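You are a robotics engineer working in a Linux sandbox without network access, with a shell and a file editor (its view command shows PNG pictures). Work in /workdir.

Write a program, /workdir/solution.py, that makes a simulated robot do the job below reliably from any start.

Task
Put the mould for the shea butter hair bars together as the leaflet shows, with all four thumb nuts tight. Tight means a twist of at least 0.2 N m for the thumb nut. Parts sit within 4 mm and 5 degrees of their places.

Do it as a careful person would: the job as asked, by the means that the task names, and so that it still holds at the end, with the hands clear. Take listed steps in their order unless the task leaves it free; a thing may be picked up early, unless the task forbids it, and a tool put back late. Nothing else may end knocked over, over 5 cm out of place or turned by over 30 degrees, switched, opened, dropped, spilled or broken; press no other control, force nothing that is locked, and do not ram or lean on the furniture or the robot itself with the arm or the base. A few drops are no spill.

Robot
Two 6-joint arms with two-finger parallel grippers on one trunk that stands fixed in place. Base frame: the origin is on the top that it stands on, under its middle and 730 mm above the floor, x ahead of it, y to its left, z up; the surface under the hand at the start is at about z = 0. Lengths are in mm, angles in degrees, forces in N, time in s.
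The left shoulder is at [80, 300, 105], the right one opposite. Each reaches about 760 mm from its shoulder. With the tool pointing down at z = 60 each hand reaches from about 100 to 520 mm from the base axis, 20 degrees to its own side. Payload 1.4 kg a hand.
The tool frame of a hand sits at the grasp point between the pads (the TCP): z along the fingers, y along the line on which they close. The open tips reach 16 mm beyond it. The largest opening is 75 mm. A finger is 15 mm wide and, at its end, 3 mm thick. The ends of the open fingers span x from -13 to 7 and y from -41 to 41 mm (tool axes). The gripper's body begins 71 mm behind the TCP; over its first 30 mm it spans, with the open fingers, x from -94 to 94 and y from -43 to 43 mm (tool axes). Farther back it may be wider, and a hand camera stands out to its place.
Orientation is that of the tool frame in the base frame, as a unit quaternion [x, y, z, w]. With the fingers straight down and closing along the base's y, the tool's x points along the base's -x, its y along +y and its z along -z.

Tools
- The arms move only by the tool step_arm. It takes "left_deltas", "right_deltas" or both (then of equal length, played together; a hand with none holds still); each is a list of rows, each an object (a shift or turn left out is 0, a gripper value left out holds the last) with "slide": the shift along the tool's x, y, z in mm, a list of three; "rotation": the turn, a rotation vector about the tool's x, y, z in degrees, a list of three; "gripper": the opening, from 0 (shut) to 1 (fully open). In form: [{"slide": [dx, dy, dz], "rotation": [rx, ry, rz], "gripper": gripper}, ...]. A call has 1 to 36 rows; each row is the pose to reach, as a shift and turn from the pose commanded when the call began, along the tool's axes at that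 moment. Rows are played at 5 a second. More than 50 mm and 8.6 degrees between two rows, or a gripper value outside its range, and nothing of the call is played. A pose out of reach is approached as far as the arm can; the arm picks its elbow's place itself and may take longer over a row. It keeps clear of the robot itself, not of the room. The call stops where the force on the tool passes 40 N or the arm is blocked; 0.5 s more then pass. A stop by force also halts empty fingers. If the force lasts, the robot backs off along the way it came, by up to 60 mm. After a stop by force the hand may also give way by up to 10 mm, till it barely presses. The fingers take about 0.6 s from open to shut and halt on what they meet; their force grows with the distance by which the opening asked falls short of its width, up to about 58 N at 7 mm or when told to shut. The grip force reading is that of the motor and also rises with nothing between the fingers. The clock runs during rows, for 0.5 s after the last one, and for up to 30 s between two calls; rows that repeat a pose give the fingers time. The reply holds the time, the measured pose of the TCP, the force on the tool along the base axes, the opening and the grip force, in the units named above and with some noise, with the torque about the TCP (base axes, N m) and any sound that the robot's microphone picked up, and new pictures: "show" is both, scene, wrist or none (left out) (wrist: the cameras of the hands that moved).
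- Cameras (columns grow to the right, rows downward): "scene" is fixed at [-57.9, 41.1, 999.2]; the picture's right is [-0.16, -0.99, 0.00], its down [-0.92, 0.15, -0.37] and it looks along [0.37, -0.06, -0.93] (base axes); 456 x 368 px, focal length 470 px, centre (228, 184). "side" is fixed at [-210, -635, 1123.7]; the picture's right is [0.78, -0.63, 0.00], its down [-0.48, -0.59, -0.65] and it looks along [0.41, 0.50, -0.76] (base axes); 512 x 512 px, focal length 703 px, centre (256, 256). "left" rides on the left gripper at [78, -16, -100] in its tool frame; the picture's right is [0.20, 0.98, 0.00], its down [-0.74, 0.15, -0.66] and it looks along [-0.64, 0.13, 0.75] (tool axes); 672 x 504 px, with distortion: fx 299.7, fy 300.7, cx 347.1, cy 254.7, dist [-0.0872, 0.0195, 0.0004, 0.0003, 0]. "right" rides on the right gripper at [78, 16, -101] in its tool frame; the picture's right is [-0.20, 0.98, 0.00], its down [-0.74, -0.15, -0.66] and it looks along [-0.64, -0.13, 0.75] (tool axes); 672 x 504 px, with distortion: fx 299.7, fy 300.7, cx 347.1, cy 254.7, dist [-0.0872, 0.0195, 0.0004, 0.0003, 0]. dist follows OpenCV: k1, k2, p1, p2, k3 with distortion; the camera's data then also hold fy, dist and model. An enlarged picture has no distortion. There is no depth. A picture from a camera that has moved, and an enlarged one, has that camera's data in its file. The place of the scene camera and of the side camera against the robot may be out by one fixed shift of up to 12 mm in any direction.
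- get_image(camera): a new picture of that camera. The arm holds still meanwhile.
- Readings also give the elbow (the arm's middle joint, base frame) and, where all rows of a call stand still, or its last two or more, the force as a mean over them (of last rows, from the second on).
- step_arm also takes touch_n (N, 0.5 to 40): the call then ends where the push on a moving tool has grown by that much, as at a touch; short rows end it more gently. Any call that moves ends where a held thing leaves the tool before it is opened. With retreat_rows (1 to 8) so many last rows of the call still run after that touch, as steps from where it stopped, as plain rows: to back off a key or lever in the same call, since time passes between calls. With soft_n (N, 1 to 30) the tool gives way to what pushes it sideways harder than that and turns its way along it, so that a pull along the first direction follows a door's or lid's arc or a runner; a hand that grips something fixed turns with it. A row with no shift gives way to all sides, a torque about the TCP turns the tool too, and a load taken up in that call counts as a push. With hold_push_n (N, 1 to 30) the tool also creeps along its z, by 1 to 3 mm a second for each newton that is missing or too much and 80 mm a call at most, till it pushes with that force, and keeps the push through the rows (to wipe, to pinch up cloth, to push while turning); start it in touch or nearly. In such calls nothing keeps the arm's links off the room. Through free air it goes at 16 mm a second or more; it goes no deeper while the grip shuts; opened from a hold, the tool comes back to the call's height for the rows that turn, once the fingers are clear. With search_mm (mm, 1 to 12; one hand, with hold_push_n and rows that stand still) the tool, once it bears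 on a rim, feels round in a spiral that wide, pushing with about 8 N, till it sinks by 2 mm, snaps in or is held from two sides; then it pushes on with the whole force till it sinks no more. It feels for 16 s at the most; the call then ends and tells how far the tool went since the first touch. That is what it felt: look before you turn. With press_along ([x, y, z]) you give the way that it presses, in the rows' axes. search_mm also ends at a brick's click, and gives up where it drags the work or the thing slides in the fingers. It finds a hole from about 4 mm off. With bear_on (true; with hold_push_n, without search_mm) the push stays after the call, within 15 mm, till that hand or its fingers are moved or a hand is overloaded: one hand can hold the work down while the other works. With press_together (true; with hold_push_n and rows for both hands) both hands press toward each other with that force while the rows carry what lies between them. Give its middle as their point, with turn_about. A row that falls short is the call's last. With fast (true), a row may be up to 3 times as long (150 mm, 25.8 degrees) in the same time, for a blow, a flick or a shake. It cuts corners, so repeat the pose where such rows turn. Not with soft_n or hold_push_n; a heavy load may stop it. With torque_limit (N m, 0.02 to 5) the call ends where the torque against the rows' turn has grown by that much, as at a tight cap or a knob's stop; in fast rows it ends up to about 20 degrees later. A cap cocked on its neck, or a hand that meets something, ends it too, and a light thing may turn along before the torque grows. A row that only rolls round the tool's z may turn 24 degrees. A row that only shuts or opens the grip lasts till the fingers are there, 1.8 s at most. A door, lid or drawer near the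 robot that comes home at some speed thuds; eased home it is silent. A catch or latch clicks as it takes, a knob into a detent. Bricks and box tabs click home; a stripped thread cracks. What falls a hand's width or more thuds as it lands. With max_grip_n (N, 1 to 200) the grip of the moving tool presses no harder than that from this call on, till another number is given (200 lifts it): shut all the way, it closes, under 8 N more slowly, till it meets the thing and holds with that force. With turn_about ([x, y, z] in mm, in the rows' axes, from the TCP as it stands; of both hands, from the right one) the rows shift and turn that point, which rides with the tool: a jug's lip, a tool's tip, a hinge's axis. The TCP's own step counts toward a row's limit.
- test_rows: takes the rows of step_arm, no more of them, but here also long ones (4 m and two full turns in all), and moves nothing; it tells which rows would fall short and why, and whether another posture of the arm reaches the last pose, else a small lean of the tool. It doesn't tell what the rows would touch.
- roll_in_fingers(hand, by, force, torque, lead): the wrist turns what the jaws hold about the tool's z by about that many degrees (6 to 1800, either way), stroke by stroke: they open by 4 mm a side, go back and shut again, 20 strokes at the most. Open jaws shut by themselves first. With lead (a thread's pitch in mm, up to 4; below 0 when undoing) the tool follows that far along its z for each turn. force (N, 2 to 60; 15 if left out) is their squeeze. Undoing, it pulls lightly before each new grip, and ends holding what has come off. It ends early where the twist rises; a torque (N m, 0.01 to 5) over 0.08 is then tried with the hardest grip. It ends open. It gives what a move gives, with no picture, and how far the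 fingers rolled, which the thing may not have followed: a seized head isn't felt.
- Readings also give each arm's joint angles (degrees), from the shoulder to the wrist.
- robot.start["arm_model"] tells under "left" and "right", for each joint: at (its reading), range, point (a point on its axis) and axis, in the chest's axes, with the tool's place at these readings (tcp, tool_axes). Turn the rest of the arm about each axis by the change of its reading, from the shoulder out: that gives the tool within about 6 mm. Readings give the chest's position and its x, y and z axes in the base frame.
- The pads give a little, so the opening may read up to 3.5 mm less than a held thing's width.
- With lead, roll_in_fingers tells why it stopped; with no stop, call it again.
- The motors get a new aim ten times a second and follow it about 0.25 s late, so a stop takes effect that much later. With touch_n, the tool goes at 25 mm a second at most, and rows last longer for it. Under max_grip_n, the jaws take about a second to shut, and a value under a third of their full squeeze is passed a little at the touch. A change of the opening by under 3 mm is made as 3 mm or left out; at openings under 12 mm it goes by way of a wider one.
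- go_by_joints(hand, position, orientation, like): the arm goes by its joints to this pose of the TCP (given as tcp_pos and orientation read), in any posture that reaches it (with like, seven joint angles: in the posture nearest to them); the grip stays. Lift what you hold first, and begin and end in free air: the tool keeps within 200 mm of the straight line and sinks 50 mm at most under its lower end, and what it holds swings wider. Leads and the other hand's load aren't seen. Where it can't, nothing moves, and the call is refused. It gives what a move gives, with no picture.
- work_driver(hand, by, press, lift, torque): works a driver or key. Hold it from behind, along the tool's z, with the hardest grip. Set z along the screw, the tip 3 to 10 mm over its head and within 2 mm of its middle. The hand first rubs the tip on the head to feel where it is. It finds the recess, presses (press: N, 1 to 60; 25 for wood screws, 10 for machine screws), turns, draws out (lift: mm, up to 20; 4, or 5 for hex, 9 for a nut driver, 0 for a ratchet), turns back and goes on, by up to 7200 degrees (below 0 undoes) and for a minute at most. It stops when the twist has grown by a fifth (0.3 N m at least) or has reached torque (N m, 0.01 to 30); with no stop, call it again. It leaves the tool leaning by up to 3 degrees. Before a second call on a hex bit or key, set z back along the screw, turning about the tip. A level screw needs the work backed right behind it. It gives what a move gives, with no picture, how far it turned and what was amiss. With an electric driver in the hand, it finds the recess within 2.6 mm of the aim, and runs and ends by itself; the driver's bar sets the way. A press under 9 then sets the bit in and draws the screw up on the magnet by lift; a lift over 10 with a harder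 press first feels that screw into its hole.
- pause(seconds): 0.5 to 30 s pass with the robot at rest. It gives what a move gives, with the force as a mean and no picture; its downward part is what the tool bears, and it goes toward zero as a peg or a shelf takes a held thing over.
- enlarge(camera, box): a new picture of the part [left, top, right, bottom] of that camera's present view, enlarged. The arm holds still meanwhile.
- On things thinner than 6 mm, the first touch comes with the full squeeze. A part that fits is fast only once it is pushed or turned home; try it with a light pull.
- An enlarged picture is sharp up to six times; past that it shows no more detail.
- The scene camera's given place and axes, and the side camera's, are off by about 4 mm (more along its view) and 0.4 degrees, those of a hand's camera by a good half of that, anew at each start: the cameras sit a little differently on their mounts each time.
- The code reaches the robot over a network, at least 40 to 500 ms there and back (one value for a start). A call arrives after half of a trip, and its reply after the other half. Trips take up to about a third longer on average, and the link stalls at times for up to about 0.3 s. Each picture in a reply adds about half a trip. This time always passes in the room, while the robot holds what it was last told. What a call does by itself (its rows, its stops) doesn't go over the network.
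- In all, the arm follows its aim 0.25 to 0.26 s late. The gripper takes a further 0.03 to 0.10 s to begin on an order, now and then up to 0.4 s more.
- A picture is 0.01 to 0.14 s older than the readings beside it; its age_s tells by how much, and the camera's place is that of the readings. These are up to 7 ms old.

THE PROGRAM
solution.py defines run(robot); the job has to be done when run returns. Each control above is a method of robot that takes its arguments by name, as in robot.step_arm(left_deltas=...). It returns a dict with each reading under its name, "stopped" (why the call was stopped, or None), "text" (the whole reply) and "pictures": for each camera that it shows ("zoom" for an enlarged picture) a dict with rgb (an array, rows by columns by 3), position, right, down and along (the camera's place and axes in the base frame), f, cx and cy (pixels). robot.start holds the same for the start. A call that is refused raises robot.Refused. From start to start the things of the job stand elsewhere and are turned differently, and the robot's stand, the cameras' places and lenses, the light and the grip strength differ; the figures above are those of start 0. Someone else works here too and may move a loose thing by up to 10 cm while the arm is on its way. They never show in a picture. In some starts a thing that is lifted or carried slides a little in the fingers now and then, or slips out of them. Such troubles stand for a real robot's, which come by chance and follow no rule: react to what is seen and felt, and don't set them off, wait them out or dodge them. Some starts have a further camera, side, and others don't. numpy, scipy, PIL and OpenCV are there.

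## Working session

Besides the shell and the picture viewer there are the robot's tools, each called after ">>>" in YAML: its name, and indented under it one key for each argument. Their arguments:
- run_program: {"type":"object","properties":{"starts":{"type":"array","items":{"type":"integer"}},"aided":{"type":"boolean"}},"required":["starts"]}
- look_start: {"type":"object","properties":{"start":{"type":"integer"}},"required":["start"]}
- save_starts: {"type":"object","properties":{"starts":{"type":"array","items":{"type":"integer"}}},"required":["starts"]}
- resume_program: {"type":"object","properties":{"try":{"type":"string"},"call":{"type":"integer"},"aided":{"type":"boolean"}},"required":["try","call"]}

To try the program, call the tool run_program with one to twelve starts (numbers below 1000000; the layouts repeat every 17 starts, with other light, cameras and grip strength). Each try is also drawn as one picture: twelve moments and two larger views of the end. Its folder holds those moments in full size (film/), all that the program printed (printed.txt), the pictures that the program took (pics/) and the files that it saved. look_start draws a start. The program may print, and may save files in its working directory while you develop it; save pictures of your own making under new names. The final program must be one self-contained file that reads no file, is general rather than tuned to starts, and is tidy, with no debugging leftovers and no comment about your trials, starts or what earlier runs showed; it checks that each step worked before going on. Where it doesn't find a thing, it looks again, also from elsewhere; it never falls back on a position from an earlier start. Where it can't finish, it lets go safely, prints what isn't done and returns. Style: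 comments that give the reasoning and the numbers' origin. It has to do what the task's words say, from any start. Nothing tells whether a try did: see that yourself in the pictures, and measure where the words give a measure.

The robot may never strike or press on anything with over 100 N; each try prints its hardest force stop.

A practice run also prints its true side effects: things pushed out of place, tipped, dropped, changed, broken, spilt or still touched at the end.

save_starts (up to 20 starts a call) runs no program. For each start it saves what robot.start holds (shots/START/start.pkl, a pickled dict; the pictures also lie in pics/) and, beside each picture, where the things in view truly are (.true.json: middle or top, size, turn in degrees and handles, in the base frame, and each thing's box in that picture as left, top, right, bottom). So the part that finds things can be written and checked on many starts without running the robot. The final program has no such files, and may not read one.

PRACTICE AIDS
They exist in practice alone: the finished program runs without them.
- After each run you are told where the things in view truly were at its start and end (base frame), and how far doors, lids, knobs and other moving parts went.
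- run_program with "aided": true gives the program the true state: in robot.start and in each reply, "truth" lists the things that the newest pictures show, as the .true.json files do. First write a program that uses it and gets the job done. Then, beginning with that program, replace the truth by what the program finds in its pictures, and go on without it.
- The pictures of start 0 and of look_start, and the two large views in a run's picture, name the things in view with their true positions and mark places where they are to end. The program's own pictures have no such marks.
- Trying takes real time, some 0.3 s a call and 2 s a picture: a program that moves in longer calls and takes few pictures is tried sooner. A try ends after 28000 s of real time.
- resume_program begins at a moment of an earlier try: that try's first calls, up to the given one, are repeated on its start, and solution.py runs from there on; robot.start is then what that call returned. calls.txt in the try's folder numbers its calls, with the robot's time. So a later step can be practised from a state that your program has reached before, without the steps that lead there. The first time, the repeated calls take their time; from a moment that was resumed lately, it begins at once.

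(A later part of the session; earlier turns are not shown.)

```bash
cd /workdir; cat src/c_*.py src/d_*.py
```

```text
# ----------------------------------------------------------------------------------------------
# Seeing: the shapes' edges are laid over a picture and pulled onto the edges found there.
# ----------------------------------------------------------------------------------------------
def blocked(eye, points, solids):
    """Which points lie behind one of these convex solids, as seen from eye (all in one frame)."""
    normals, offsets = solids[..., :3].reshape(-1, 3), solids[..., 3].ravel()
    room = (offsets - normals @ eye).astype(np.float32)
    rate = ((points - eye) @ normals.T).astype(np.float32)
    rate[np.abs(rate) < 1e-6] = 1e-6
    at = room / rate
    dims = (len(points),) + solids.shape[:2]
    enter = np.where(rate < 0, at, 0).reshape(dims).max(2)
    leave = np.where(rate > 0, at, 1).reshape(dims).min(2)
    return (enter < np.minimum(leave, 1)).any(1)


# Brightness, red against green and yellow against blue: some edges show in the hue alone.
OPPONENT = np.array([[0.33, 0.34, 0.33], [0.9, -0.9, 0.0], [0.35, 0.35, -0.7]], np.float32).T
DIRECTIONS = 8
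CONTRAST = 0.028    # an edge counts half where the picture changes by this share of its brightness per pixel


def direction_bin(across):
    return np.round(np.arctan2(across[..., 1], across[..., 0]) * DIRECTIONS / math.pi).astype(int) % DIRECTIONS


class View:
    """One picture with its lens. camera is the frame that it was taken from."""

    def __init__(self, picture, camera):
        self.camera = camera
        self.rgb = picture["rgb"]
        self.height, self.width = self.rgb.shape[:2]
        self.focal = np.array([picture["f"], picture.get("fy", picture["f"])])
        self.centre = np.array([picture["cx"], picture["cy"]]) - 0.5    # the first pixel's middle is at 0.5
        self.dist = np.array(picture.get("dist", np.zeros(5)), float)
        self.smooth = cv2.GaussianBlur(self.rgb.astype(np.float32), (0, 0), 0.7)
        self.kept = {}
        self.ordinal = picture.get("ordinal")  # DBG

    def project(self, points):
        """Pixels of points given in the camera's frame."""
        xy = points[..., :2] / np.maximum(points[..., 2:], 1.0)
        if self.dist.any():
            k1, k2, p1, p2, k3 = self.dist
            x, y = xy[..., 0], xy[..., 1]
            r2 = x * x + y * y
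            scale = 1 + r2 * (k1 + r2 * (k2 + r2 * k3))
            xy = np.stack([x * scale + 2 * p1 * x * y + p2 * (r2 + 2 * x * x),
                           y * scale + p1 * (r2 + 2 * y * y) + 2 * p2 * x * y], -1)
        return xy * self.focal + self.centre

    def lens(self, points):
        """How the pixel (2) moves with each point (3) of the camera's frame."""
        at = self.project(points)
        return np.stack([(self.project(points + 0.01 * e) - at) / 0.01 for e in np.eye(3)], -1)

    def shows(self, points, margin=4):
        u = self.project(points)
        inside = (u > margin).all(-1) & (u < [self.width - 1 - margin, self.height - 1 - margin]).all(-1)
        return inside & (points[..., 2] > 20)

    @staticmethod
    def read(image, pixels):
        """The image at these pixels (rows x columns x 2)."""
        return cv2.remap(image, pixels.astype(np.float32), None, cv2.INTER_LINEAR, borderMode=cv2.BORDER_REPLICATE)

    def likeness(self, colour):
        """How well each pixel has this colour, from 0 to 1. The limits lie midway between the colours that
        the parts and the table have in these cameras; ratios to green change little with the light."""
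        if "hue" not in self.kept:
            logs = np.log(self.smooth + 4)
            self.kept["hue"] = logs[..., 0] - logs[..., 1], logs[..., 2] - logs[..., 1], logs[..., 1].copy()
        if colour not in self.kept:
            red, blue, light = self.kept["hue"]
            orange = red + 0.35 * blue    # 0 for yellow, brass and the table, 0.16 for wood, 0.27 for the end walls
            self.kept[colour] = {
                "teal": lambda: ramp(red, -0.03, -0.2) * ramp(blue, 0.3, 0.15),
                "wood": lambda: ramp(red, 0.15, 0.24) * ramp(orange, 0.05, 0.11) * ramp(blue, -0.05, -0.15),
                "brown": lambda: ramp(red, 0.18, 0.28) * ramp(orange, 0.13, 0.2) * ramp(light, 4.8, 4.4),
                "gold": lambda: ramp(blue, -0.36, -0.55) * ramp(orange, 0.16, 0.08),
                "warm": lambda: ramp(red, 0.15, 0.24) * ramp(blue, -0.05, -0.15),
                "grey": lambda: ramp(red, -0.2, -0.08) * ramp(red, 0.3, 0.2) * ramp(blue, -0.55, -0.38),
                "bright": lambda: self.likeness("grey") * ramp(light - np.median(light), 0.1, 0.3),
            }[colour]().astype(np.float32)
        return self.kept[colour]

    def maps(self, colours, reach):
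        """Shrunken maps that answer to an edge of each direction within reach pixels, and then one for each
        colour, with the factor that they are shrunk by."""
        if "edges" not in self.kept:
            image = self.smooth @ OPPONENT
            gx, gy = cv2.Sobel(image, -1, 1, 0, scale=1 / 8), cv2.Sobel(image, -1, 0, 1, scale=1 / 8)
            xx, xy, yy = [cv2.transform(a, np.ones((1, 3))) for a in (gx * gx, gx * gy, gy * gy)]
            square = (xx + yy) / (image[..., 0] + 40) ** 2
            strength = (255 * square / (square + CONTRAST ** 2)).astype(np.uint8)
            below = (np.arctan2(2 * xy, xx - yy) * (DIRECTIONS / math.tau) + DIRECTIONS).astype(np.uint8) % DIRECTIONS
            self.kept["edges"] = [strength * ((below == b) | (below == (b - 1) % DIRECTIONS)) for b in range(DIRECTIONS)]
        shrink = max(1, int(reach / 1.5))
        window = np.ones((2 * int(0.7 * reach) + 1,) * 2, np.uint8)
        layers = [cv2.dilate(edges, window)[::shrink, ::shrink] / np.float32(255) for edges in self.kept["edges"]]
        layers += [self.likeness(colour)[::shrink, ::shrink] for colour in colours]
        layers = np.array([cv2.GaussianBlur(layer, (0, 0), 0.6 * reach / shrink) for layer in layers])
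        layers[:DIRECTIONS] -= 0.7 * layers[:DIRECTIONS].mean(0)    # print and clutter have edges of all directions
        layers[:, [0, -1], :] = layers[:, :, [0, -1]] = 0
        return layers, shrink


def look_up(maps, layer, pixels):
    layers, shrink = maps
    at = np.clip(pixels / shrink + 0.5, 0, np.float32(layers.shape[:0:-1]) - 1).astype(np.int32)
    return layers[layer, at[..., 1], at[..., 0]]


def outline_points(shape, eye, focal):
    """Points, some 6 px apart, on those edges of a shape that face the eye (in the shape's frame): place,
    way, outward normal, whether the edge is part of the outline, and a number for each edge."""
    out = []
    if len(shape.edges):
        a, b, n1, n2 = shape.edges.transpose(1, 0, 2)
        sight = eye - (a + b) / 2
        far = np.linalg.norm(sight, axis=1)
        facing = np.c_[(sight * n1).sum(1), (sight * n2).sum(1)] / far[:, None]
        pixels = focal * np.linalg.norm(cross(b - a, sight), axis=1) / far ** 2
        # A face seen almost edge-on has its two edges too close together to tell apart.
        keep = (facing.max(1) > 0.07) & ((facing.min(1) > 0.07) | (facing.min(1) < 0)) & (pixels > 4)
        counts = np.where(keep, np.clip(pixels / 6, 1, 60), 0).astype(int)
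        which = np.repeat(np.arange(len(a)), counts)
        share = (np.arange(len(which)) - np.repeat(np.cumsum(counts) - counts, counts) + 0.5) / counts[which]
        way = (b - a)[which]
        out.append((a[which] + share[:, None] * way, way / np.linalg.norm(way, axis=1)[:, None],
                    (n1 + n2)[which], facing.min(1)[which] < 0, which))
    number = len(shape.edges)
    for x, y, z, radius, kind, up in shape.rims:
        sight = eye - (x, y, z)
        around = 2 * math.pi * radius * focal / np.linalg.norm(sight)
        a = np.linspace(0, 2 * math.pi, int(np.clip(around / 3.5, 8, 48)), endpoint=False)
        outward = np.c_[np.cos(a), np.sin(a), 0 * a]
        side, face = outward @ sight > radius, np.full(len(a), up * sight[2] > 0)    # which of the two are seen
        keep = {"end": side | face, "foot": side & face, "hole": face}[kind] & (around > 12)
        out.append((((x, y, z) + radius * outward)[keep], np.c_[-np.sin(a), np.cos(a), 0 * a][keep],
                    (up * UP + (-outward if kind == "hole" else outward))[keep], ((kind != "end") | (side != face))[keep],
                    (number + np.arange(len(a)) * 4 // len(a))[keep]))
        number += 4
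    for x, y, radius, foot, top in shape.posts:
        sight = eye - (x, y, (foot + top) / 2)
        level = max(np.linalg.norm(sight[:2]), 1e-6)
        count = int(min(40, focal * (top - foot) * level / (sight @ sight) / 6))
        for side in (-1, 1):
            if count and level > 2 * radius:
                a = math.atan2(sight[1], sight[0]) + side * math.acos(radius / level)
                outward = np.array([math.cos(a), math.sin(a), 0])
                heights = foot + (top - foot) * (np.arange(count) + 0.5) / count
                out.append(((x, y, 0) + radius * outward + heights[:, None] * UP, np.tile(UP, (count, 1)),
                            np.tile(outward, (count, 1)), np.ones(count, bool), np.full(count, number)))
            number += 1
    return [np.concatenate(part) for part in zip(*out)]


# ----------------------------------------------------------------------------------------------
# What is known: every pose with its uncertainty, in one Kalman filter that each picture improves.
# A spread is the standard deviation along and about a frame's own x, y and z.
# ----------------------------------------------------------------------------------------------
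def own_motion(T):
    """What a mm along and a degree about each axis of a frame at T do: shift at the base's origin, turn in radians."""
    turn = math.radians(1) * T[:3, :3]
    return np.block([[T[:3, :3], skew(T[:3, 3]) @ turn], [np.zeros((3, 3)), turn]])


class Frame:
    """A pose relative to a parent frame (None: the base frame), with six slots in the filter."""

    def __init__(self, world, parent, local, spread):
        self.world, self.parent, self.local = world, parent, local
        self.slots = world.enrol(self, spread)

    def pose(self):
        return self.local if self.parent is None else self.parent.pose() @ self.local

    def motion(self):
        """How the frame moves per unit of each slot."""
        G = np.zeros((6, len(self.world.doubt))) if self.parent is None else self.parent.motion()
        G[:, self.slots] += own_motion(self.pose())
        return G

    def state(self):
        return self.parent, self.local

    def correct(self, state, by):
        self.parent, self.local = state[0], state[1] @ pose(by[:3], by[3:]) if by.any() else state[1]

    def put(self, parent, local, spread=np.zeros(6)):
        """Starts afresh from this pose."""
        self.parent, self.local = parent, local
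        self.world.doubt[self.slots, :] = self.world.doubt[:, self.slots] = 0
        self.loosen(spread)

    def loosen(self, spread, parents_axes=False):
        axes = self.local[:3, :3].T if parents_axes else np.eye(3)
        root = block_diag(axes, axes) * spread
        self.world.doubt[self.slots, self.slots] += root @ root.T


class Thing(Frame):
    def __init__(self, world, kind):
        super().__init__(world, None, np.eye(4), np.zeros(6))
        self.kind, self.shape = kind, SHAPES[kind]
        self.known = False
        self.count, self.match, self.fill = 0, 0.0, 0.0    # in the last picture: edge points, edges and colour found
        self.evidence = 0.0                                # the edges found there less those missed
        world.things.append(self)

    def middle(self):
        return apply(self.pose(), self.shape.middle)

    def family(self):
        """The thing and all that rides on it."""
        return [self] + [t for t in self.world.present() if t.parent is self]

    def lie(self, T, spread, spread_yaw):
        """Starts afresh at rest on the table, where it can only shift and turn in the table's plane."""
        self.put(None, T)
        self.shove(spread, spread_yaw)
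        self.loosen([0.1, 0.1, 0.1, 0.03, 0.03, 0.03])
        self.known = True

    def shove(self, spread, spread_yaw):
        """Allows for its having been pushed about on the table."""
        self.loosen([spread, spread, 0, 0, 0, spread_yaw], parents_axes=True)

    def turn_round(self):
        """Takes the thing to be turned by half a turn about its own z."""
        signs = np.array([-1, -1, 1, -1, -1, 1])
        self.local = self.local @ flat_pose(0, 0, 0, 180)
        self.world.doubt[self.slots, :] *= signs[:, None]
        self.world.doubt[:, self.slots] *= signs

    def in_view(self):
        return self.count >= 12

    def agrees(self):
        """Where a thing truly is, most of its edges and its colour show; beside it, few do. Bright metal may
        mirror another colour, so nearly all of many edges will do too."""
        return self.in_view() and (self.match > 0.42 and self.fill > 0.45 or self.match > 0.8 and self.count > 30)


def most_agree(things):
    """What rides on a thing may hide most of it, so the greater part of all their edges decides."""
    return 2 * sum(t.count for t in things if t.agrees()) > sum(t.count for t in things if t.in_view())


class World:
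    def __init__(self):
        self.doubt = np.zeros((0, 0))    # the covariance of all slots
        self.members, self.things, self.arms = [], [], []
        self.random = np.random.default_rng(0)

    def enrol(self, member, spread):
        first = len(self.doubt)
        self.doubt = block_diag(self.doubt, np.diag(np.square(spread)))
        self.members.append(member)
        return slice(first, len(self.doubt))

    def present(self):
        return [t for t in self.things if t.known]

    def save(self):
        return [m.state() for m in self.members], self.doubt.copy()

    def restore(self, saved, by=None):
        """Goes back to a saved state, corrected by so much in each slot."""
        self.doubt = saved[1].copy()
        by = np.zeros(len(self.doubt)) if by is None else by
        for member, state in zip(self.members, saved[0]):
            member.correct(state, by[member.slots])

    def hidden(self, view, points):
        """Which points (base frame) some thing or arm hides from this view."""
        eye = view.camera.pose()[:3, 3]
        out = np.zeros(len(points), bool)
        for thing in self.present():
            back = inverse(thing.pose())
            near, there = apply(back, eye), apply(back, points)
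            maybe = np.flatnonzero(~out & blocked(near, there, thing.shape.bounds[None]))
            if len(maybe):
                out[maybe] = blocked(near, there[maybe], thing.shape.solids)
        for arm in self.arms:
            out[~out] = arm.hides(view.camera, points[~out])
        return out


class Marks:
    """The edge points and the coloured spots of some things that a view should show. Spots have edge -1."""

    def __init__(self, world, view, things):
        self.view, self.things = view, things
        camera, rows = view.camera.pose(), []
        for i, thing in enumerate(things):
            T = thing.pose()
            eye = apply(inverse(T), camera[:3, 3])
            place, way, normal, outline, edge = outline_points(thing.shape, eye, view.focal[0])
            spots, faces = thing.shape.spots.transpose(1, 0, 2)
            facing = np.flatnonzero(((eye - spots) * faces).sum(1) > 0.2 * np.linalg.norm(eye - spots, axis=1))
            facing = facing[::len(facing) // 70 + 1]
            place, normal = np.vstack([place, spots[facing]]), np.vstack([normal, faces[facing]])
            way, outline = np.vstack([way, faces[facing]]), np.r_[outline, np.zeros(len(facing), bool)]
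            keep = view.shows(apply(inverse(camera) @ T, place))
            parts = (np.full(len(place), i), place, way @ T[:3, :3].T, outline,
                     np.r_[edge + 1000 * i, np.full(len(facing), -1)], apply(T, place + 0.25 * normal))
            rows.append([part[keep] for part in parts])
        *parts, lifted = [np.concatenate(part) for part in zip(*rows)]
        keep = ~world.hidden(view, lifted)
        self.owner, self.place, way, self.outline, self.edge = [part[keep] for part in parts]
        self.on_edge = self.edge >= 0
        self.update()
        self.lens = view.lens(self.seen) @ camera[:3, :3].T
        along = np.einsum("nij,nj->ni", self.lens, way)
        self.across = np.c_[-along[:, 1], along[:, 0]] / np.maximum(np.linalg.norm(along, axis=1), 1e-9)[:, None]
        _, group, sizes = np.unique(self.edge, return_inverse=True, return_counts=True)
        self.fellows = sizes[group]    # how many points share each point's edge

    def update(self):
        poses = np.array([t.pose() for t in self.things])[self.owner]
        self.where = np.einsum("nij,nj->ni", poses[:, :3, :3], self.place) + poses[:, :3, 3]
        self.seen = apply(inverse(self.view.camera.pose()), self.where)
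        self.pixels = self.view.project(self.seen)

    def slopes(self):
        """How each point moves in the picture (2) per unit of each slot."""
        rows = np.concatenate([self.lens, cross(self.where[:, None], self.lens)], 2)
        own = self.view.camera.motion()
        out = np.zeros(rows.shape[:2] + own.shape[1:])
        for i in np.unique(self.owner):
            out[self.owner == i] = rows[self.owner == i] @ (self.things[i].motion() - own)
        return out

    def worth(self):
        """An edge point's say in a score. Long edges still match when a thing is off along them, so count less."""
        return self.on_edge * np.where(self.outline, 1, 0.5) / np.sqrt(np.maximum(self.fellows / 3, 1))

    def find_edges(self, reach):
        """Across each point, the three strongest edges within reach pixels: offsets and strengths (0 to 1)."""
        view, step = self.view, 0.5
        t = np.arange(-reach - 1.5, reach + 1.6, step)
        line = self.pixels[:, None] + t[:, None] * self.across[:, None]
        side = np.c_[-self.across[:, 1], self.across[:, 0]][:, None]
        profile = sum(view.read(view.smooth, line + s * side) for s in (-1.3, 0, 1.3)) @ OPPONENT / 3
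        slope = np.linalg.norm(profile[:, 2:] - profile[:, :-2], axis=2) / (2 * step)
        a, b, c = slope[:, :-2], slope[:, 1:-1], slope[:, 2:]
        offset = t[2:-2] + step * np.clip((c - a) / np.maximum(2 * (2 * b - a - c), 1e-6), -0.5, 0.5)
        contrast = b / (profile[:, 2:-2, 0] + 40)
        strength = ((b > a) & (b >= c) & self.on_edge[:, None]) * contrast ** 2 / (contrast ** 2 + CONTRAST ** 2)
        best = np.argsort(-strength * contrast, axis=1)[:, :3]
        return np.take_along_axis(offset, best, 1), np.take_along_axis(strength, best, 1)


def search(world, view, things):
    """Tries thousands of the errors that the filter still allows, from coarse to fine, and returns the one
    that lays the things' edges and colours best on the picture."""
    marks = Marks(world, view, things)
    if marks.on_edge.sum() < 8:
        return np.zeros(len(world.doubt))
    colours = sorted({t.shape.colour for t in things})
    worth = marks.worth() / marks.worth().sum() + 0.3 * ~marks.on_edge / max(1, (~marks.on_edge).sum())
    some = np.flatnonzero(world.random.random(len(worth)) < 300 * worth)
    worth = np.maximum(worth[some], 1 / 300).astype(np.float32)
    layer = np.where(marks.on_edge, direction_bin(marks.across),
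                     DIRECTIONS + np.array([colours.index(t.shape.colour) for t in things])[marks.owner])[some]
    slopes = marks.slopes()[some].reshape(2 * len(some), -1)
    # The few combinations of errors that move the points most, each scaled to one standard deviation.
    used = np.flatnonzero(np.abs(slopes).max(0) > 1e-9)
    sizes, ways = np.linalg.eigh(world.doubt[np.ix_(used, used)])
    sizes, ways = sizes[sizes > 1e-9], ways[:, sizes > 1e-9]
    root = world.doubt[:, used] @ ways / np.sqrt(sizes)
    effects = slopes @ root
    squares, modes = np.linalg.eigh(effects.T @ effects / len(some))
    moves = np.sqrt(squares[::-1][:np.clip((squares > 0.6 ** 2).sum(), 1, 9)])
    basis = root @ modes[:, ::-1][:, :len(moves)]
    shifts, origin = (slopes @ basis).T.astype(np.float32), marks.pixels[some].astype(np.float32)
    tries, reach = 1.2 * world.random.normal(size=(2000 if moves[0] > 4 else 700, len(moves))), max(1.5, moves[0] / 4)
    while True:
        maps = view.maps(colours, reach)
        for _ in range(2):
            pixels = origin + (tries.astype(np.float32) @ shifts).reshape(len(tries), -1, 2)
            best = tries[np.argsort(0.002 * (tries ** 2).sum(1) - look_up(maps, layer, pixels) @ worth)[:50]]
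            jitter = world.random.normal(size=(600, len(moves))) * np.minimum(0.6, 0.6 * reach / moves)
            tries = np.vstack([best, np.repeat(best, 12, 0) + jitter])
        if reach <= 1.5:
            return basis @ best[0]
        reach = max(1.5, reach / 1.8)


def fit(world, view, things, by):
    """From the correction by on, pulls the things' edges onto the picture's and updates the filter."""
    saved = world.save()
    doubt = saved[1]
    world.restore(saved, by)
    for reach in (5.0, 3.0, 2.0):
        marks = Marks(world, view, things)
        if marks.on_edge.sum() < 8:
            world.restore(saved)
            return
        offsets, strengths = marks.find_edges(reach)
        origin = marks.pixels
        # The points of one edge share its faults (0.2 px, 0.1 mm), so a long edge counts as no more than two.
        shared = 0.2 ** 2 + (0.1 * view.focal[0] / marks.seen[:, 2]) ** 2
        variance = (0.4 ** 2 + marks.fellows / 2 * shared) * np.where(marks.outline, 1, 2)
        J = np.einsum("ni,nij->nj", marks.across, marks.slopes())
        used = np.flatnonzero(np.abs(J).max(0) > 1e-9)
        J, block = J[:, used], doubt[np.ix_(used, used)]
        for width in reach * np.array([0.5, 0.35, 0.25]):
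            misses = offsets - ((marks.pixels - origin) * marks.across).sum(1)[:, None]
            shares = strengths * np.exp(-0.5 * (misses / width) ** 2)
            shares /= shares.sum(1)[:, None] + 0.15    # the rest goes to "no edge here"
            weight = shares.sum(1) / (variance + 0.3 * width ** 2)
            miss = (shares * misses).sum(1) / np.maximum(shares.sum(1), 1e-9)
            H = J.T @ (weight[:, None] * J)
            gain = np.linalg.solve(np.eye(len(used)) + block @ H, doubt[used]).T
            by = gain @ (J.T @ (weight * miss) + H @ by[used])
            world.restore(saved, by)
            marks.update()
    after = doubt - gain @ H @ doubt[used]
    world.doubt = (after + after.T) / 2


def judge(world, view, things):
    """Notes for each thing how much of it is in view, and how much of its edges and colour the picture has."""
    marks = Marks(world, view, things)
    found, worth = np.zeros(len(marks.owner)), marks.worth()
    if len(found):
        offsets, strengths = marks.find_edges(2.0)
        slack = 1.0 + 0.3 * view.focal[0] / marks.seen[:, 2:]    # 1 px and 0.3 mm
        found = (ramp(strengths, 0.15, 0.5) * (np.abs(offsets) < slack)).max(1)
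    for i, thing in enumerate(things):
        edges, spots = (marks.owner == i) & marks.on_edge, (marks.owner == i) & ~marks.on_edge
        thing.count = int(edges.sum())
        thing.match = found[edges] @ worth[edges] / max(worth[edges].sum(), 1e-9)
        thing.evidence, thing.fill = (2 * found[edges] - 1) @ worth[edges], 1.0
        if spots.sum() > 3:
            thing.fill = float(view.read(view.likeness(thing.shape.colour), marks.pixels[None, spots]).mean())
    marks.found = found  # DBG
    view.marks = marks  # DBG


def measure(world, view, things):
    """Improves the filter with those of the things that the picture shows where they are thought to be."""
    judge(world, view, things)
    view.all = things  # DBG
    things = [t for t in things if t.count]
    saved = world.save()
    for _ in range(3):
        if not things:
            return
        fit(world, view, things, search(world, view, things))
        judge(world, view, things)
        good = [t for t in things if t.agrees()]
        if len(good) == sum(t.in_view() for t in things) and good:
            return
        world.restore(saved)
        things = good
    for thing in things:
        thing.count = 0
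```

```bash
cd /workdir; cat src/e_*.py src/f_*.py
```

```text
# ----------------------------------------------------------------------------------------------
# One arm: where it truly is, the room that it takes, and how to move it in spite of its friction.
# ----------------------------------------------------------------------------------------------
FULLY_OPEN = 75.0
FINGER_TIP = 16.0
# A finger's cross-section, measured on pictures: tool z, least x, greatest x, thickness.
FINGER = np.array([(16, -6.6, 7.3, 2.8), (-12, -28, 7.8, 7.2), (-26, -45, 8, 13), (-41, -66, 8.4, 19),
                   (-48, -96, 8.5, 22), (-70, -96, 10, 25)])


def finger_balls():
    """Balls (x, y, z, radius) that fill the finger at +y when the hand is shut, the corners of its heel first."""
    balls = [(-90, y, -54, 9) for y in (6, 19)]
    for z in (14.3, 10, 5, -1, -8, -17, -28, -42, -57):
        low, high, thick = [np.interp(-z, -FINGER[:, 0], FINGER[:, i]) for i in (1, 2, 3)]
        balls += [(x, thick / 2, z, thick / 2) for x in np.linspace(low + thick / 2, high - thick / 2, 4 + (z < -50))]
    return np.array(balls)


def finger_solids(side):
    """A finger for the hand's own camera, a little larger all round, so that its outline is not taken for a part's."""
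    levels = [[(x, side * y, z + 1.5 * (z > 0)) for x in (low - 1.5, high + 1.5) for y in (-1, thick + 1.5)]
              for z, low, high, thick in FINGER]
    return stacked([hull_planes(sum(levels[first:last], [])) for first, last in ((0, 2), (1, 4), (4, 6))])


FINGER_BALLS, FINGER_SOLIDS = finger_balls(), {side: finger_solids(side) for side in (-1, 1)}
# The gripper's body from 71 mm behind the TCP, its camera's bracket, and the motor on the roll axis at x = -44.
BODY_BALLS = np.array([(x, y, -91, 22) for x in (-72, -40, -8) for y in (-60, -20, 20, 60)]
                      + [(-87, y, -78, 9) for y in (-30, 0, 30)]
                      + [(35, 0, -115, 24), (-44, 0, -135, 45)], float)
CAMERA_BALL, LINK_BALLS = (80, 0, -107, 36), 13
CAMERA_RADIUS = 22.0
BODY_SOLID = box_planes((-94, -80, -140), (13, 80, -61))[None]


def hand_balls(opening):
    finger = FINGER_BALLS + (0, opening / 2, 0, 0)
    return np.vstack([finger, finger * (1, -1, 1, 1), BODY_BALLS])


# A joint's true angle is its reading plus four terms: an offset, a sag per 300 mm of lever arm, and a give and a
# play under the motor's pull. The fifth row is the shift and tilt of the arm's foot. The guesses and their spreads
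# come from comparing the readings with the hand's pictures.
ARM_ERRORS = np.array([[0, 0.5, 0.2, 0, 0, 0], [0, 0.2, 0, 1.6, 1.1, 0], [-0.1, -0.03, -0.04, -0.1, -0.1, -0.03],
                       [-0.14, 0, 0, -0.03, -0.06, -0.03], [0, 0, -0.5, 0, -1, 0]])
ARM_SPREADS = np.array([[0.9, 0.7, 0.6, 1.9, 1.7, 2.5], [0, 0.4, 0.4, 1, 1, 0.3], [0.05, 0.02, 0.03, 0.05, 0.05, 0.04],
                        [0.07, 0.01, 0.01, 0.05, 0.06, 0.05], [4.5, 4.5, 2, 0.25, 0.45, 0]])
UNEXPLAINED = np.array([0.8, 0.8, 0.8, 0.2, 0.2, 0.2])    # what those terms leave; it changes over some 150 mm
# A moving joint trails its aim by a friction band that widens with the load; apart from that it hangs off its aim
# by a bias. Per joint: band, band per 300 mm of lever arm, bias, bias per 300 mm. They are learnt as the arm moves.
TRAIL = np.array([[0.7, 0, 0, 0], [0.45, 1.05, 0, 0], [0.5, 0.7, 0, 0], [1.25, 0.3, 0, 0], [1.15, 0.3, 0, 0], [1.05, 0, 0, 0]])


class Arm:
    """A member of the filter like a frame: its slots hold the joints' errors, and the tool's frame rides on it."""

    def __init__(self, robot, world, name):
        self.robot, self.world, self.name = robot, world, name
        self.kinematics = Kinematics(robot.start["arm_model"][name], np.array(robot.start["chest position"]))
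        self.errors, self.slots = ARM_ERRORS, world.enrol(self, ARM_SPREADS.ravel())
        self.foot = pose((*self.kinematics.base, 0))
        self.trail, self.trail_doubt = TRAIL.copy(), np.tile(np.diag([0.3, 0.3, 0.3, 0.3]) ** 2, (6, 1, 1))
        self.aim, self.aim_known = self.kinematics.zero, False
        self.held, self.least = None, 0.0    # the part in the fingers, and the least opening that it leaves them
        self.note(robot.start)
        self.tool = Frame(world, self, np.eye(4), UNEXPLAINED)
        picture = robot.start["pictures"][name]
        self.camera = Frame(world, self.tool, inverse(self.read_pose) @ camera_pose(picture), [1.5, 1.5, 3, 0.16, 0.16, 0.16])
        self.first_view = View(picture, self.camera)
        outline = Thing(world, name)    # the open fingers in the first picture tell how the camera sits on its mount
        outline.put(self.tool, np.eye(4), np.zeros(6))
        measure(world, self.first_view, [outline])
        TRACE("say", f"mount {self.camera.local[:3, 3]} match {outline.match:.2f}")  # DBG
        self.post = self.aside()    # where it waits while the other arm works
        world.arms.append(self)

    # Where it is
    def note(self, reply):
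        """Takes in the readings. The TCP's is finer (0.1 mm) than the joints' (0.04 degrees), so both are used."""
        self.reply, self.opening = reply, reply[self.name + "_width"]
        position = np.array(reply[self.name + "_tcp_pos"])
        turn = Rotation.from_quat(reply[self.name + "_orientation"]).as_rotvec(degrees=True)
        self.read_pose = pose(position, turn)
        q = np.array(reply[self.name + "_joint angles"])[Kinematics.REAL]
        J = jacobian(self.kinematics.chain(q), position)[:3]
        miss = position - self.kinematics.forward(q)[:3, 3]
        self.reading = q + J.T @ np.linalg.solve(J @ J.T + (0.1 / 0.04) ** 2 * np.eye(3), miss)
        lead = np.clip(self.aim - self.reading, -5, 5)
        self.terms = np.array([np.ones(6), self.levers(q), lead, np.tanh(lead / 0.25)])
        self.correct(self.errors, np.zeros(self.errors.size))

    def levers(self, q):
        """The lever arm of the hand's weight about each joint, in units of 300 mm."""
        T, points, axes = self.kinematics.chain(q)
        weight = T[..., :3, :3] @ (-30, 0, -100) + T[..., :3, 3]
        return -cross(axes, weight[..., None, :] - points)[..., 2] / 300

    def state(self):
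        return self.errors

    def correct(self, errors, by):
        self.errors = errors + by.reshape(errors.shape)
        self.q = self.reading + (self.errors[:4] * self.terms).sum(0)
        self.stand = self.foot @ pose(self.errors[4, :3], self.errors[4, 3:]) @ shifted(np.eye(4), -self.foot[:3, 3])
        self.links = self.chain(self.q)

    def chain(self, q):
        T, points, axes = self.kinematics.chain(q)
        return self.stand @ T, apply(self.stand, points), axes @ self.stand[:3, :3].T

    def pose(self):
        return self.links[0]

    def motion(self):
        G = np.zeros((6, len(self.world.doubt)))
        J = jacobian(self.links, np.zeros(3)) * np.c_[[1, 1, 1] + [math.radians(1)] * 3]
        G[:, self.slots] = np.hstack([J * term for term in self.terms] + [own_motion(self.foot)])
        return G

    def posture(self, T):
        """The true joint angles for a tool pose, or for a stack of them."""
        return self.kinematics.solve(inverse(self.stand) @ T @ inverse(self.tool.local))

    def tool_at(self, q):
        return self.chain(q)[0] @ self.tool.local

    def as_read(self, q):
        return q - self.errors[0] - self.errors[1] * self.levers(q)

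    def leeway(self, q):
        """Degrees to the nearest end of a joint's range; -99 out of reach. A nearly straight elbow counts as one."""
        q = self.as_read(q)
        low = np.maximum(self.kinematics.low, [-180, -180, 28, -180, 0, -180])
        return np.nan_to_num(np.minimum(q - low, self.kinematics.high - q).min(-1), nan=-99)

    def balls(self, q, opening, extra=np.zeros((0, 4))):
        """Centres and radii of balls that fill the hand, further balls in the tool's frame, and the arm's links."""
        T, points, _ = self.chain(q)
        hand = np.vstack([hand_balls(opening), (*self.camera.local[:3, 3] - 7 * UP, CAMERA_RADIUS), extra])
        shares = np.array([0.25, 0.5, 0.75, 1])[:, None]
        links = [points[..., i:i + 1, :] * (1 - shares) + points[..., i + 1:i + 2, :] * shares for i in (1, 2, 3)]
        centres = np.concatenate([apply(T @ self.tool.local, hand[:, :3])] + links + [points[..., 5:, :]], -2)
        return centres, np.r_[hand[:, 3], np.full(LINK_BALLS, 48.0)]

    def hides(self, camera, points):
        eye = camera.pose()[:3, 3]
        rays = (points - eye) / np.linalg.norm(points - eye, axis=1)[:, None]
        if camera is not self.camera:
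            centres, radii = self.balls(self.q, self.opening)
            along = rays @ (centres - eye).T
            return ((along > 0) & (along < np.linalg.norm(points - eye, axis=1)[:, None] + radii)
                    & (((centres - eye) ** 2).sum(1) - along ** 2 < (radii + 4) ** 2)).any(1)
        back = inverse(self.tool.pose())
        eye, far = apply(back, eye), apply(back, eye + 400 * rays)
        out = blocked(eye, far, BODY_SOLID)
        for side, solids in FINGER_SOLIDS.items():
            jaw = np.array([0, side * self.opening / 2, 0])
            out |= blocked(eye - jaw, far - jaw, solids)
        return out

    def view(self, points=None):
        """A picture from the hand's camera; of these points (base frame), an enlarged one."""
        if points is None:
            return View(self.robot.get_image(camera=self.name)["pictures"][self.name], self.camera)
        whole = self.first_view
        pixels, size = whole.project(apply(inverse(self.camera.pose()), points)), np.array([whole.width, whole.height])
        half = np.clip(np.ptp(pixels, axis=0) / 2 + 8, size / 10, size / 2)    # no more than five times
        middle = np.clip((pixels.min(0) + pixels.max(0)) / 2, half, size - half)
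        box = np.r_[middle - half, middle + half].round().astype(int).tolist()
        return View(self.robot.enlarge(camera=self.name, box=box)["pictures"]["zoom"], self.camera)

    # How it moves
    def moved(self, reply, way):
        """Takes in a reply after a way of so many mm. What the model leaves unexplained fades and is drawn anew."""
        for arm in self.world.arms:    # an arm at rest creeps by millimetres
            arm.note(reply)
        kept, slots = math.exp(-way / 150), self.tool.slots
        self.tool.local = blend(np.eye(4), self.tool.local, kept)
        self.world.doubt[slots, :] *= kept
        self.world.doubt[:, slots] *= kept
        self.tool.loosen(UNEXPLAINED * math.sqrt(1.12 - kept ** 2))
        TRACE("move", self)  # DBG

    def regain(self):
        """Rows count from the commanded pose, which no reading tells. go_by_joints sets it to a known one."""
        if not self.aim_known:
            aim = self.within_range(self.reading)
            T = self.kinematics.forward(aim)
            reply = self.robot.go_by_joints(hand=self.name, position=T[:3, 3].tolist(),
                                            orientation=Rotation.from_matrix(T[:3, :3]).as_quat().tolist())
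            self.aim, self.aim_known = aim, True
            self.moved(reply, 5)

    def within_range(self, aims):
        """The robot cuts an aim off about a degree before the end of a joint's range."""
        return np.clip(aims, self.kinematics.low + 1.4, self.kinematics.high - 1.4)

    def deltas(self, aims, opening):
        """The rows that lead from the first of these aims through the others."""
        poses = self.kinematics.forward(aims)
        steps = inverse(poses[0]) @ poses[1:]
        grip = {} if opening is None else {"gripper": min(1.0, opening / FULLY_OPEN)}
        return {self.name + "_deltas": [{"slide": step[:3, 3].tolist(), "rotation": turn.tolist(), **grip}
                                        for step, turn in zip(steps, turn_of(steps))]}

    def allowed(self, postures, opening):
        """Whether the robot would go through these postures; it keeps a wide berth of its own body."""
        self.regain()
        high = self.drawn_in(postures[0][0] * self.kinematics.signs[0], 300, 250)
        aims = np.vstack([np.linspace(self.aim, high, 8), np.linspace(high, self.as_read(postures[0]), 6)[1:-1],
                          self.as_read(np.array(postures))])
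        try:
            text = self.robot.test_rows(**self.deltas(self.within_range(aims), opening))["text"]
        except self.robot.Refused:
            return True
        return "short" not in text or "other arm" in text    # the true way there keeps clear of the other arm

    def play(self, aims, opening=None, **options):
        """Sends the motors through these aims, a row each, with rows put between where a step would be refused."""
        rows, stride = [self.aim], 3 if options.get("fast") else 1
        for aim in self.within_range(np.array(aims)):
            distance, angle = gap(self.kinematics.forward(rows[-1]), self.kinematics.forward(aim))
            rows += list(np.linspace(rows[-1], aim, 2 + int(max(distance / 47, angle / 8.1) / stride))[1:])
        for first in range(1, len(rows), 36):
            part = np.array(rows[first - 1:first + 36])
            reply = self.robot.step_arm(**self.deltas(part, opening), **options)
            distance, angle = gap(*self.kinematics.forward(part[[0, -1]]))
            self.aim = part[-1]
            if reply["stopped"] or "short" in reply["text"]:
                self.interrupted(reply, distance + 2 * angle)
                raise Stopped(f"the {self.name} arm stopped: {reply['stopped'] or 'it fell short'}")
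            self.moved(reply, distance + 2 * angle)

    def interrupted(self, reply, way):
        """After a call that ended by itself, the aim is about where the arm is."""
        self.aim, self.aim_known = np.array(reply[self.name + "_joint angles"])[Kinematics.REAL], False
        self.moved(reply, way)

    def trail_terms(self, q, senses):
        levers = self.levers(q)
        return np.stack([senses, senses * np.abs(levers), np.ones_like(levers), levers], -1)

    def aims_for(self, q, senses):
        """The aims at which the joints, moving in these senses (0: at rest), come to be at q."""
        return self.as_read(q) + (self.trail_terms(q, senses) * self.trail).sum(-1)

    def follow(self, path, opening=None, free=True, **options):
        """Goes through these postures, a row each. Every moving joint is aimed ahead by its friction band; at the
        end the aims go back to the middle of the bands, where friction holds the joints still."""
        path = np.vstack([self.q, path])
        steps = np.diff(path, axis=0)
        senses = np.sign(steps) * (np.abs(steps) > 0.02 * np.abs(steps).max(1)[:, None]) * (np.abs(steps).sum(0) > 0.12)
        aims = self.aims_for(path[1:], senses)
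        self.play([self.aims_for(path[0], 0.8 * senses[0]), *aims, aims[-1], self.aims_for(path[-1], np.zeros(6))],
                  opening, **options)
        last_run = (steps * np.cumprod((senses == senses[-1])[::-1], axis=0)[::-1]).sum(0)
        TRACE("follow", self, path[-1], senses[-1], last_run)  # DBG
        if free:
            self.learn(path[-1], senses[-1], (np.abs(last_run) > 0.8) & (senses[-1] != 0))

    def learn(self, goal, senses, moved):
        """Corrects the bands and biases of the joints that moved by how far from their goal they stopped."""
        terms, misses, aims = self.trail_terms(goal, senses), goal - self.q, self.aims_for(goal, senses)
        for j in np.flatnonzero(moved & (np.abs(misses) < 1.5) & (self.within_range(aims) == aims)):
            doubt = self.trail_doubt[j] + 0.05 ** 2 * np.eye(4)
            gain = doubt @ terms[j] / (terms[j] @ doubt @ terms[j] + 0.15 ** 2)    # joints stop 0.15 degrees apart
            self.trail[j] += gain * misses[j]
            self.trail_doubt[j] = doubt - np.outer(gain, terms[j] @ doubt)

    def go(self, postures, step=36.0, opening=None, free=True):
        """Goes by the joints through these postures, step mm (or a sixth as many degrees) a row, and eases to a stop."""
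        path = [self.q]
        for i, q in enumerate(postures):
            distance, angle = gap(self.tool_at(path[-1]), self.tool_at(q))
            rows = max(distance, 5 * angle, 6 * np.abs(q - path[-1]).max()) / step
            shares = np.linspace(0, 1, 2 + int(rows))[1:]
            if i == len(postures) - 1:
                shares = np.r_[shares[:-1], 1 - np.array([0.45, 0.15, 0]) * shares[0]]
            path += list(path[-1] + shares[:, None] * (q - path[-1]))
        self.follow(path[1:], opening, free)

    def straight(self, T, step=12.0, opening=None, free=True):
        start = self.tool.pose()
        shares = np.linspace(0, 1, 2 + int(gap(start, T)[0] / step))[1:]
        postures = self.posture(np.array([blend(start, T, share) for share in shares]))
        if np.isnan(postures).any():
            raise Trouble(f"out of the {self.name} arm's reach")
        self.go(postures, 1.05 * step, opening, free)

    def nudge(self, by):
        """Turns joints by a fraction of a degree. They would stick and then jump, so they are swung to and fro
        about the goal, less each time; that leaves them within about 0.15 degrees of it."""
        q, senses = self.q + by, np.sign(by)
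        swings = np.repeat([1.45, -1.28, 1.14, -1.0, 0.85], 2)
        self.play([self.aims_for(q, swing * senses) for swing in (*swings, 0)])
        TRACE("say", f"nudge {by[3:].round(2).tolist()} left {(q - self.q).round(2).tolist()} trail {self.trail[3:].round(2).tolist()}")  # DBG
        self.learn(q, np.zeros(6), senses != 0)

    def grip(self, opening, force=200, relax=False):
        """Moves the fingers; a force of 200 is no limit. With relax, the arm first stops pushing on what it holds."""
        aim = self.aims_for(self.q, np.zeros(6)) if relax else self.aim
        self.play([aim] * (4 if force == 200 else 6), opening, max_grip_n=force)

    def drawn_in(self, bearing, radius=240.0, height=190.0):
        """A posture with the hand close to the arm's base and high enough to carry any part over all others."""
        turned = flat_pose(*self.kinematics.base, 0, bearing)
        return self.kinematics.solve(turned @ pose((radius, 0, height), (0, 162, 0)))

    def aside(self, bearing=95.0, *place):
        """Drawn in and turned by so much toward the arm's own side."""
        return self.drawn_in(bearing * np.sign(self.kinematics.base[1]), *place)


def camera_pose(picture):
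    return pose(picture["position"], turn_of(np.c_[picture["right"], picture["down"], picture["along"]]))


# ----------------------------------------------------------------------------------------------
# Finding a thing whose place is not known.
# ----------------------------------------------------------------------------------------------
HALF_TURN = flat_pose(0, 0, 0, 180)


def at_rest(kind, roll):
    """The pose of a thing that has rolled by so much about its length and rests on the table, over the origin."""
    (middle, half), T = SHAPES[kind].room[0], pose(turn=(roll, 0, 0))
    return shifted(T, np.abs(T[2, :3]) @ half * UP - T[:3, :3] @ middle)


def top_face(kind, rest):
    """Of the face that shows most from above, or of a thin part's broad face: its middle, points on its rim, the
    rim's way and its outward normal at each, and the face's two sizes."""
    middle, half = SHAPES[kind].room[0]
    axis = 1 if half[1] < 5 else int(np.argmax(np.abs(rest[2, :3]) / half))
    (a, b), (u, v) = np.delete(2 * half, axis), np.delete(rest[:3, :3], axis, 1).T
    middle = apply(rest, middle) + rest[:3, axis] * math.copysign(half[axis], rest[2, axis])
    if kind == "nut" and axis == 2:
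        outward = np.array([math.cos(t) * u + math.sin(t) * v for t in np.radians(np.arange(0, 360, 30))])
        return middle, middle + a / 2 * outward, cross(UP, outward), outward, (a, b)
    rim = [(middle + side * out * far / 2 + share * way * length, way, side * out)
           for way, length, out, far in ((u, a, v, b), (v, b, u, a)) for side in (-1, 1)
           for share in np.linspace(-0.5, 0.5, 2 * int(np.clip(length / 25, 2, 7)) + 1)[1::2]]
    return (middle, *np.transpose(rim, (1, 0, 2)), (a, b))


def sweep(world, view, kind, rest, low, high):
    """Lays a thing's top face all over this stretch of the table, at all turns. Returns (score, pose) for the
    places where its colour is inside and not outside and there are edges along its rim, the best first."""
    middle, rim, ways, outward, sizes = top_face(kind, rest)
    colour, back = SHAPES[kind].colour, inverse(view.camera.pose())
    points = np.vstack([rim, rim + 4 * ways, rim - min(8, min(sizes) / 3) * outward, rim + 8 * outward]).astype(np.float32)
    step = float(np.clip(min(sizes) / 2.5, 8, 16))
    turn_step = min(360.0, math.degrees(step / (max(sizes) / 2)))
    places = np.stack(np.meshgrid(*[np.arange(a, b, step) for a, b in zip(low, high)]), -1).reshape(-1, 2)
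    seen = apply(back, np.c_[places, np.zeros(len(places))] + middle)
    keep = view.shows(seen, -20)
    scale = view.focal[0] / np.median(seen[keep, 2]) if keep.any() else 1.0
    maps = view.maps([colour], max(1.5, 0.6 * step * scale))
    places = places[keep & (look_up(maps, DIRECTIONS, np.clip(view.project(seen), 12, (view.width - 12, view.height - 12))) > 0.25)]
    yaws = [0] if kind == "nut" and rest[2, 2] ** 2 > 0.5 else np.arange(0, 180 if abs(rest[2, :3]).max() > 0.99 else 360, turn_step)
    tries = np.array([(x, y, yaw) for yaw in yaws for x, y in places], np.float32).reshape(-1, 3)

    def score(some):
        flat = (points[:, 0] + 1j * points[:, 1]) * np.exp(1j * np.radians(some[:, 2:])) + some[:, :1] + 1j * some[:, 1:2]
        where = np.stack([flat.real, flat.imag, np.broadcast_to(points[:, 2], flat.shape)], -1)
        on, ahead, inside, outside = np.split(view.project(apply(back, where)), 4, 1)
        edges = look_up(maps, (direction_bin(ahead - on) + DIRECTIONS // 2) % DIRECTIONS, on).mean(1)
        inside, outside = look_up(maps, DIRECTIONS, inside).mean(1), look_up(maps, DIRECTIONS, outside).mean(1)
        return inside * (2 * edges + (0 if colour == "grey" else 1 - outside))

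    def best_apart(distance, most):
        scores = np.concatenate([score(tries[i:i + 4000]) for i in range(0, len(tries), 4000)])
        order, chosen = np.argsort(-scores)[:3000], []
        while len(order) and len(chosen) < most:
            chosen.append(order[0])
            order = order[np.linalg.norm(tries[order, :2] - tries[order[0], :2], axis=1) > distance]
        return tries[chosen], scores[chosen]

    if not len(tries):
        return []
    for share in (0.5, 0.25):
        tries = np.repeat(best_apart(2 * share * step, 60)[0], 40, 0)
        tries = tries + share * world.random.normal(size=tries.shape) * (step, step, turn_step * (len(yaws) > 1))
        maps = view.maps([colour], max(1.5, 0.6 * share * step * scale))
    return [(s, flat_pose(x, y, 0, yaw) @ rest) for (x, y, yaw), s in zip(*best_apart(0.8 * min(sizes) + 5, 30))]


def taken(world, view, T, shape, beneath=()):
    """Whether a thing with this pose would be inside or behind one that is known already, and is not beneath it."""
    middle = apply(T, shape.middle)
    for other in world.present():
        inside = np.abs(apply(inverse(other.pose()), middle) - other.shape.middle) < other.shape.size / 2 + (4, 4, 12)
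        if inside.all() and other not in beneath:
            return True
    return world.hidden(view, (middle + np.abs(T[2, :3]) @ shape.size / 2 * UP)[None])[0]


def face_grooves(world, view, thing):
    """Turns a wall round if the picture has the grooves' mouths along the other edge of its top. They differ in
    colour from the top beside them; plain wood does not. Returns whether it turned the wall."""
    notches = np.array(thing.shape.notches)
    rows = np.array([notches * (side, side, 1) + (x, 0, 0.2) for side in (1, -1) for x in (0, -9, 9)])
    where = apply(thing.pose(), rows)
    seen = apply(inverse(view.camera.pose()), where)
    clear = (view.shows(seen) & ~world.hidden(view, where.reshape(-1, 3)).reshape(rows.shape[:2])).reshape(2, 3, -1).all(1)
    if not clear.any(1).all():
        return False
    logs = np.log(view.read(view.smooth, view.project(seen)) + 10).reshape(2, 3, -1, 3)
    contrast = np.linalg.norm(logs[:, 0] - logs[:, 1:].mean(1), axis=-1)
    own, other = (contrast * clear).sum(1) / clear.sum(1)
    TRACE("grooves", thing.kind, own, other)  # DBG
    if other > 1.5 * own + 0.03:
        thing.turn_round()
        return True
    return False


def find(world, view, thing, riders, low, high, roll=0):
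    """Searches the picture for a thing between these corners of the table, and checks the likeliest places with
    the whole shape and what rides on it. Returns whether it was found."""
    for member in [thing] + riders:
        member.known = False
    guesses = sweep(world, view, thing.kind, at_rest(thing.kind, roll), low, high)
    guesses = [T for _, T in guesses if not taken(world, view, T, thing.shape)][:5]
    saved, best, best_state = world.save(), 0.5, None    # wrong places score below 0.45, right ones above 0.6
    for T in guesses:
        for turned in (T, T @ HALF_TURN) if riders else (T,):
            thing.lie(turned, 5, 4)
            for rider in riders:
                rider.known = True
            measure(world, view, [thing] + riders)
            if thing.agrees() and thing.shape.notches and face_grooves(world, view, thing):
                measure(world, view, [thing])
            seen = [t for t in [thing] + riders if t.in_view()]
            quality = np.mean([t.match * min(1.0, t.fill / 0.7) for t in seen]) if thing.agrees() else 0
            TRACE("guess", thing.kind, thing.pose(), thing.count, thing.match, thing.fill, quality)  # DBG
            if quality > best:
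                best, best_state = quality, world.save()
            world.restore(saved)
        if best > 0.7:
            break
    world.restore(best_state or saved)
    for member in [thing] + riders:
        member.known = best_state is not None
    return thing.known


def look_alikes(part, T, heading):
    """The poses that fill the same box as T does. The top and the bottom of a wall look much the same; one that
    stands is taken to be upright, and one that has toppled to point the way that it did before."""
    about = pose(part.shape.room[0][0])
    turns = [(0, 0, 0), (180, 0, 0), (0, 180, 0), (0, 0, 180)][:4 if part.shape.notches else 2]
    poses = [T @ about @ pose(turn=turn) @ inverse(about) for turn in turns]
    if part.kind == "bar":    # it is the same either way up
        return [max(poses, key=lambda P: P[2, 2])]
    if part.shape.notches:
        return [P for P in poses if (P[2, 2] if abs(P[2, 2]) > 0.5 else P[:3, 0] @ heading) > 0]
    return poses


def choose(world, view, part, poses):
    """Gives a part that one of these poses for which the picture speaks most, if it speaks for any. Each is tried
    as it is and as if the part leant on something. Returns whether a known part's own pose beat them all."""
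    saved, best, best_state, kept = world.save(), 0, None, False
    for T, leaning in [(None, False)] * part.known + list(itertools.product(poses, (False, True))):
        if T is not None:
            part.lie(T, 4, 3)
            part.loosen(leaning * np.array([0, 0, 4, 7, 7, 0]), parents_axes=True)
        measure(world, view, [part])
        evidence = part.evidence * (1.15 if T is None else 0.8 if leaning else 1)    # more freedom fits more
        TRACE("choice", part.kind, part.pose(), T is None, leaning, part.count, part.match, part.fill, evidence)  # DBG
        if part.agrees() and evidence > best:
            best, best_state, kept = evidence, world.save(), T is None
        world.restore(saved)
    world.restore(best_state or saved)
    part.known = best_state is not None
    return kept


def whole_view(robot, name, camera):
    """A fixed camera's picture at twice its size, put together from four enlarged quarters."""
    height, width = robot.start["pictures"][name]["rgb"].shape[:2]
    tiles = [[robot.enlarge(camera=name, box=[left, top, left + width // 2, top + height // 2])["pictures"]["zoom"]
              for left in (0, width // 2)] for top in (0, height // 2)]
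    return View({**tiles[0][0], "rgb": np.vstack([np.hstack([tile["rgb"] for tile in row]) for row in tiles])}, camera)
```

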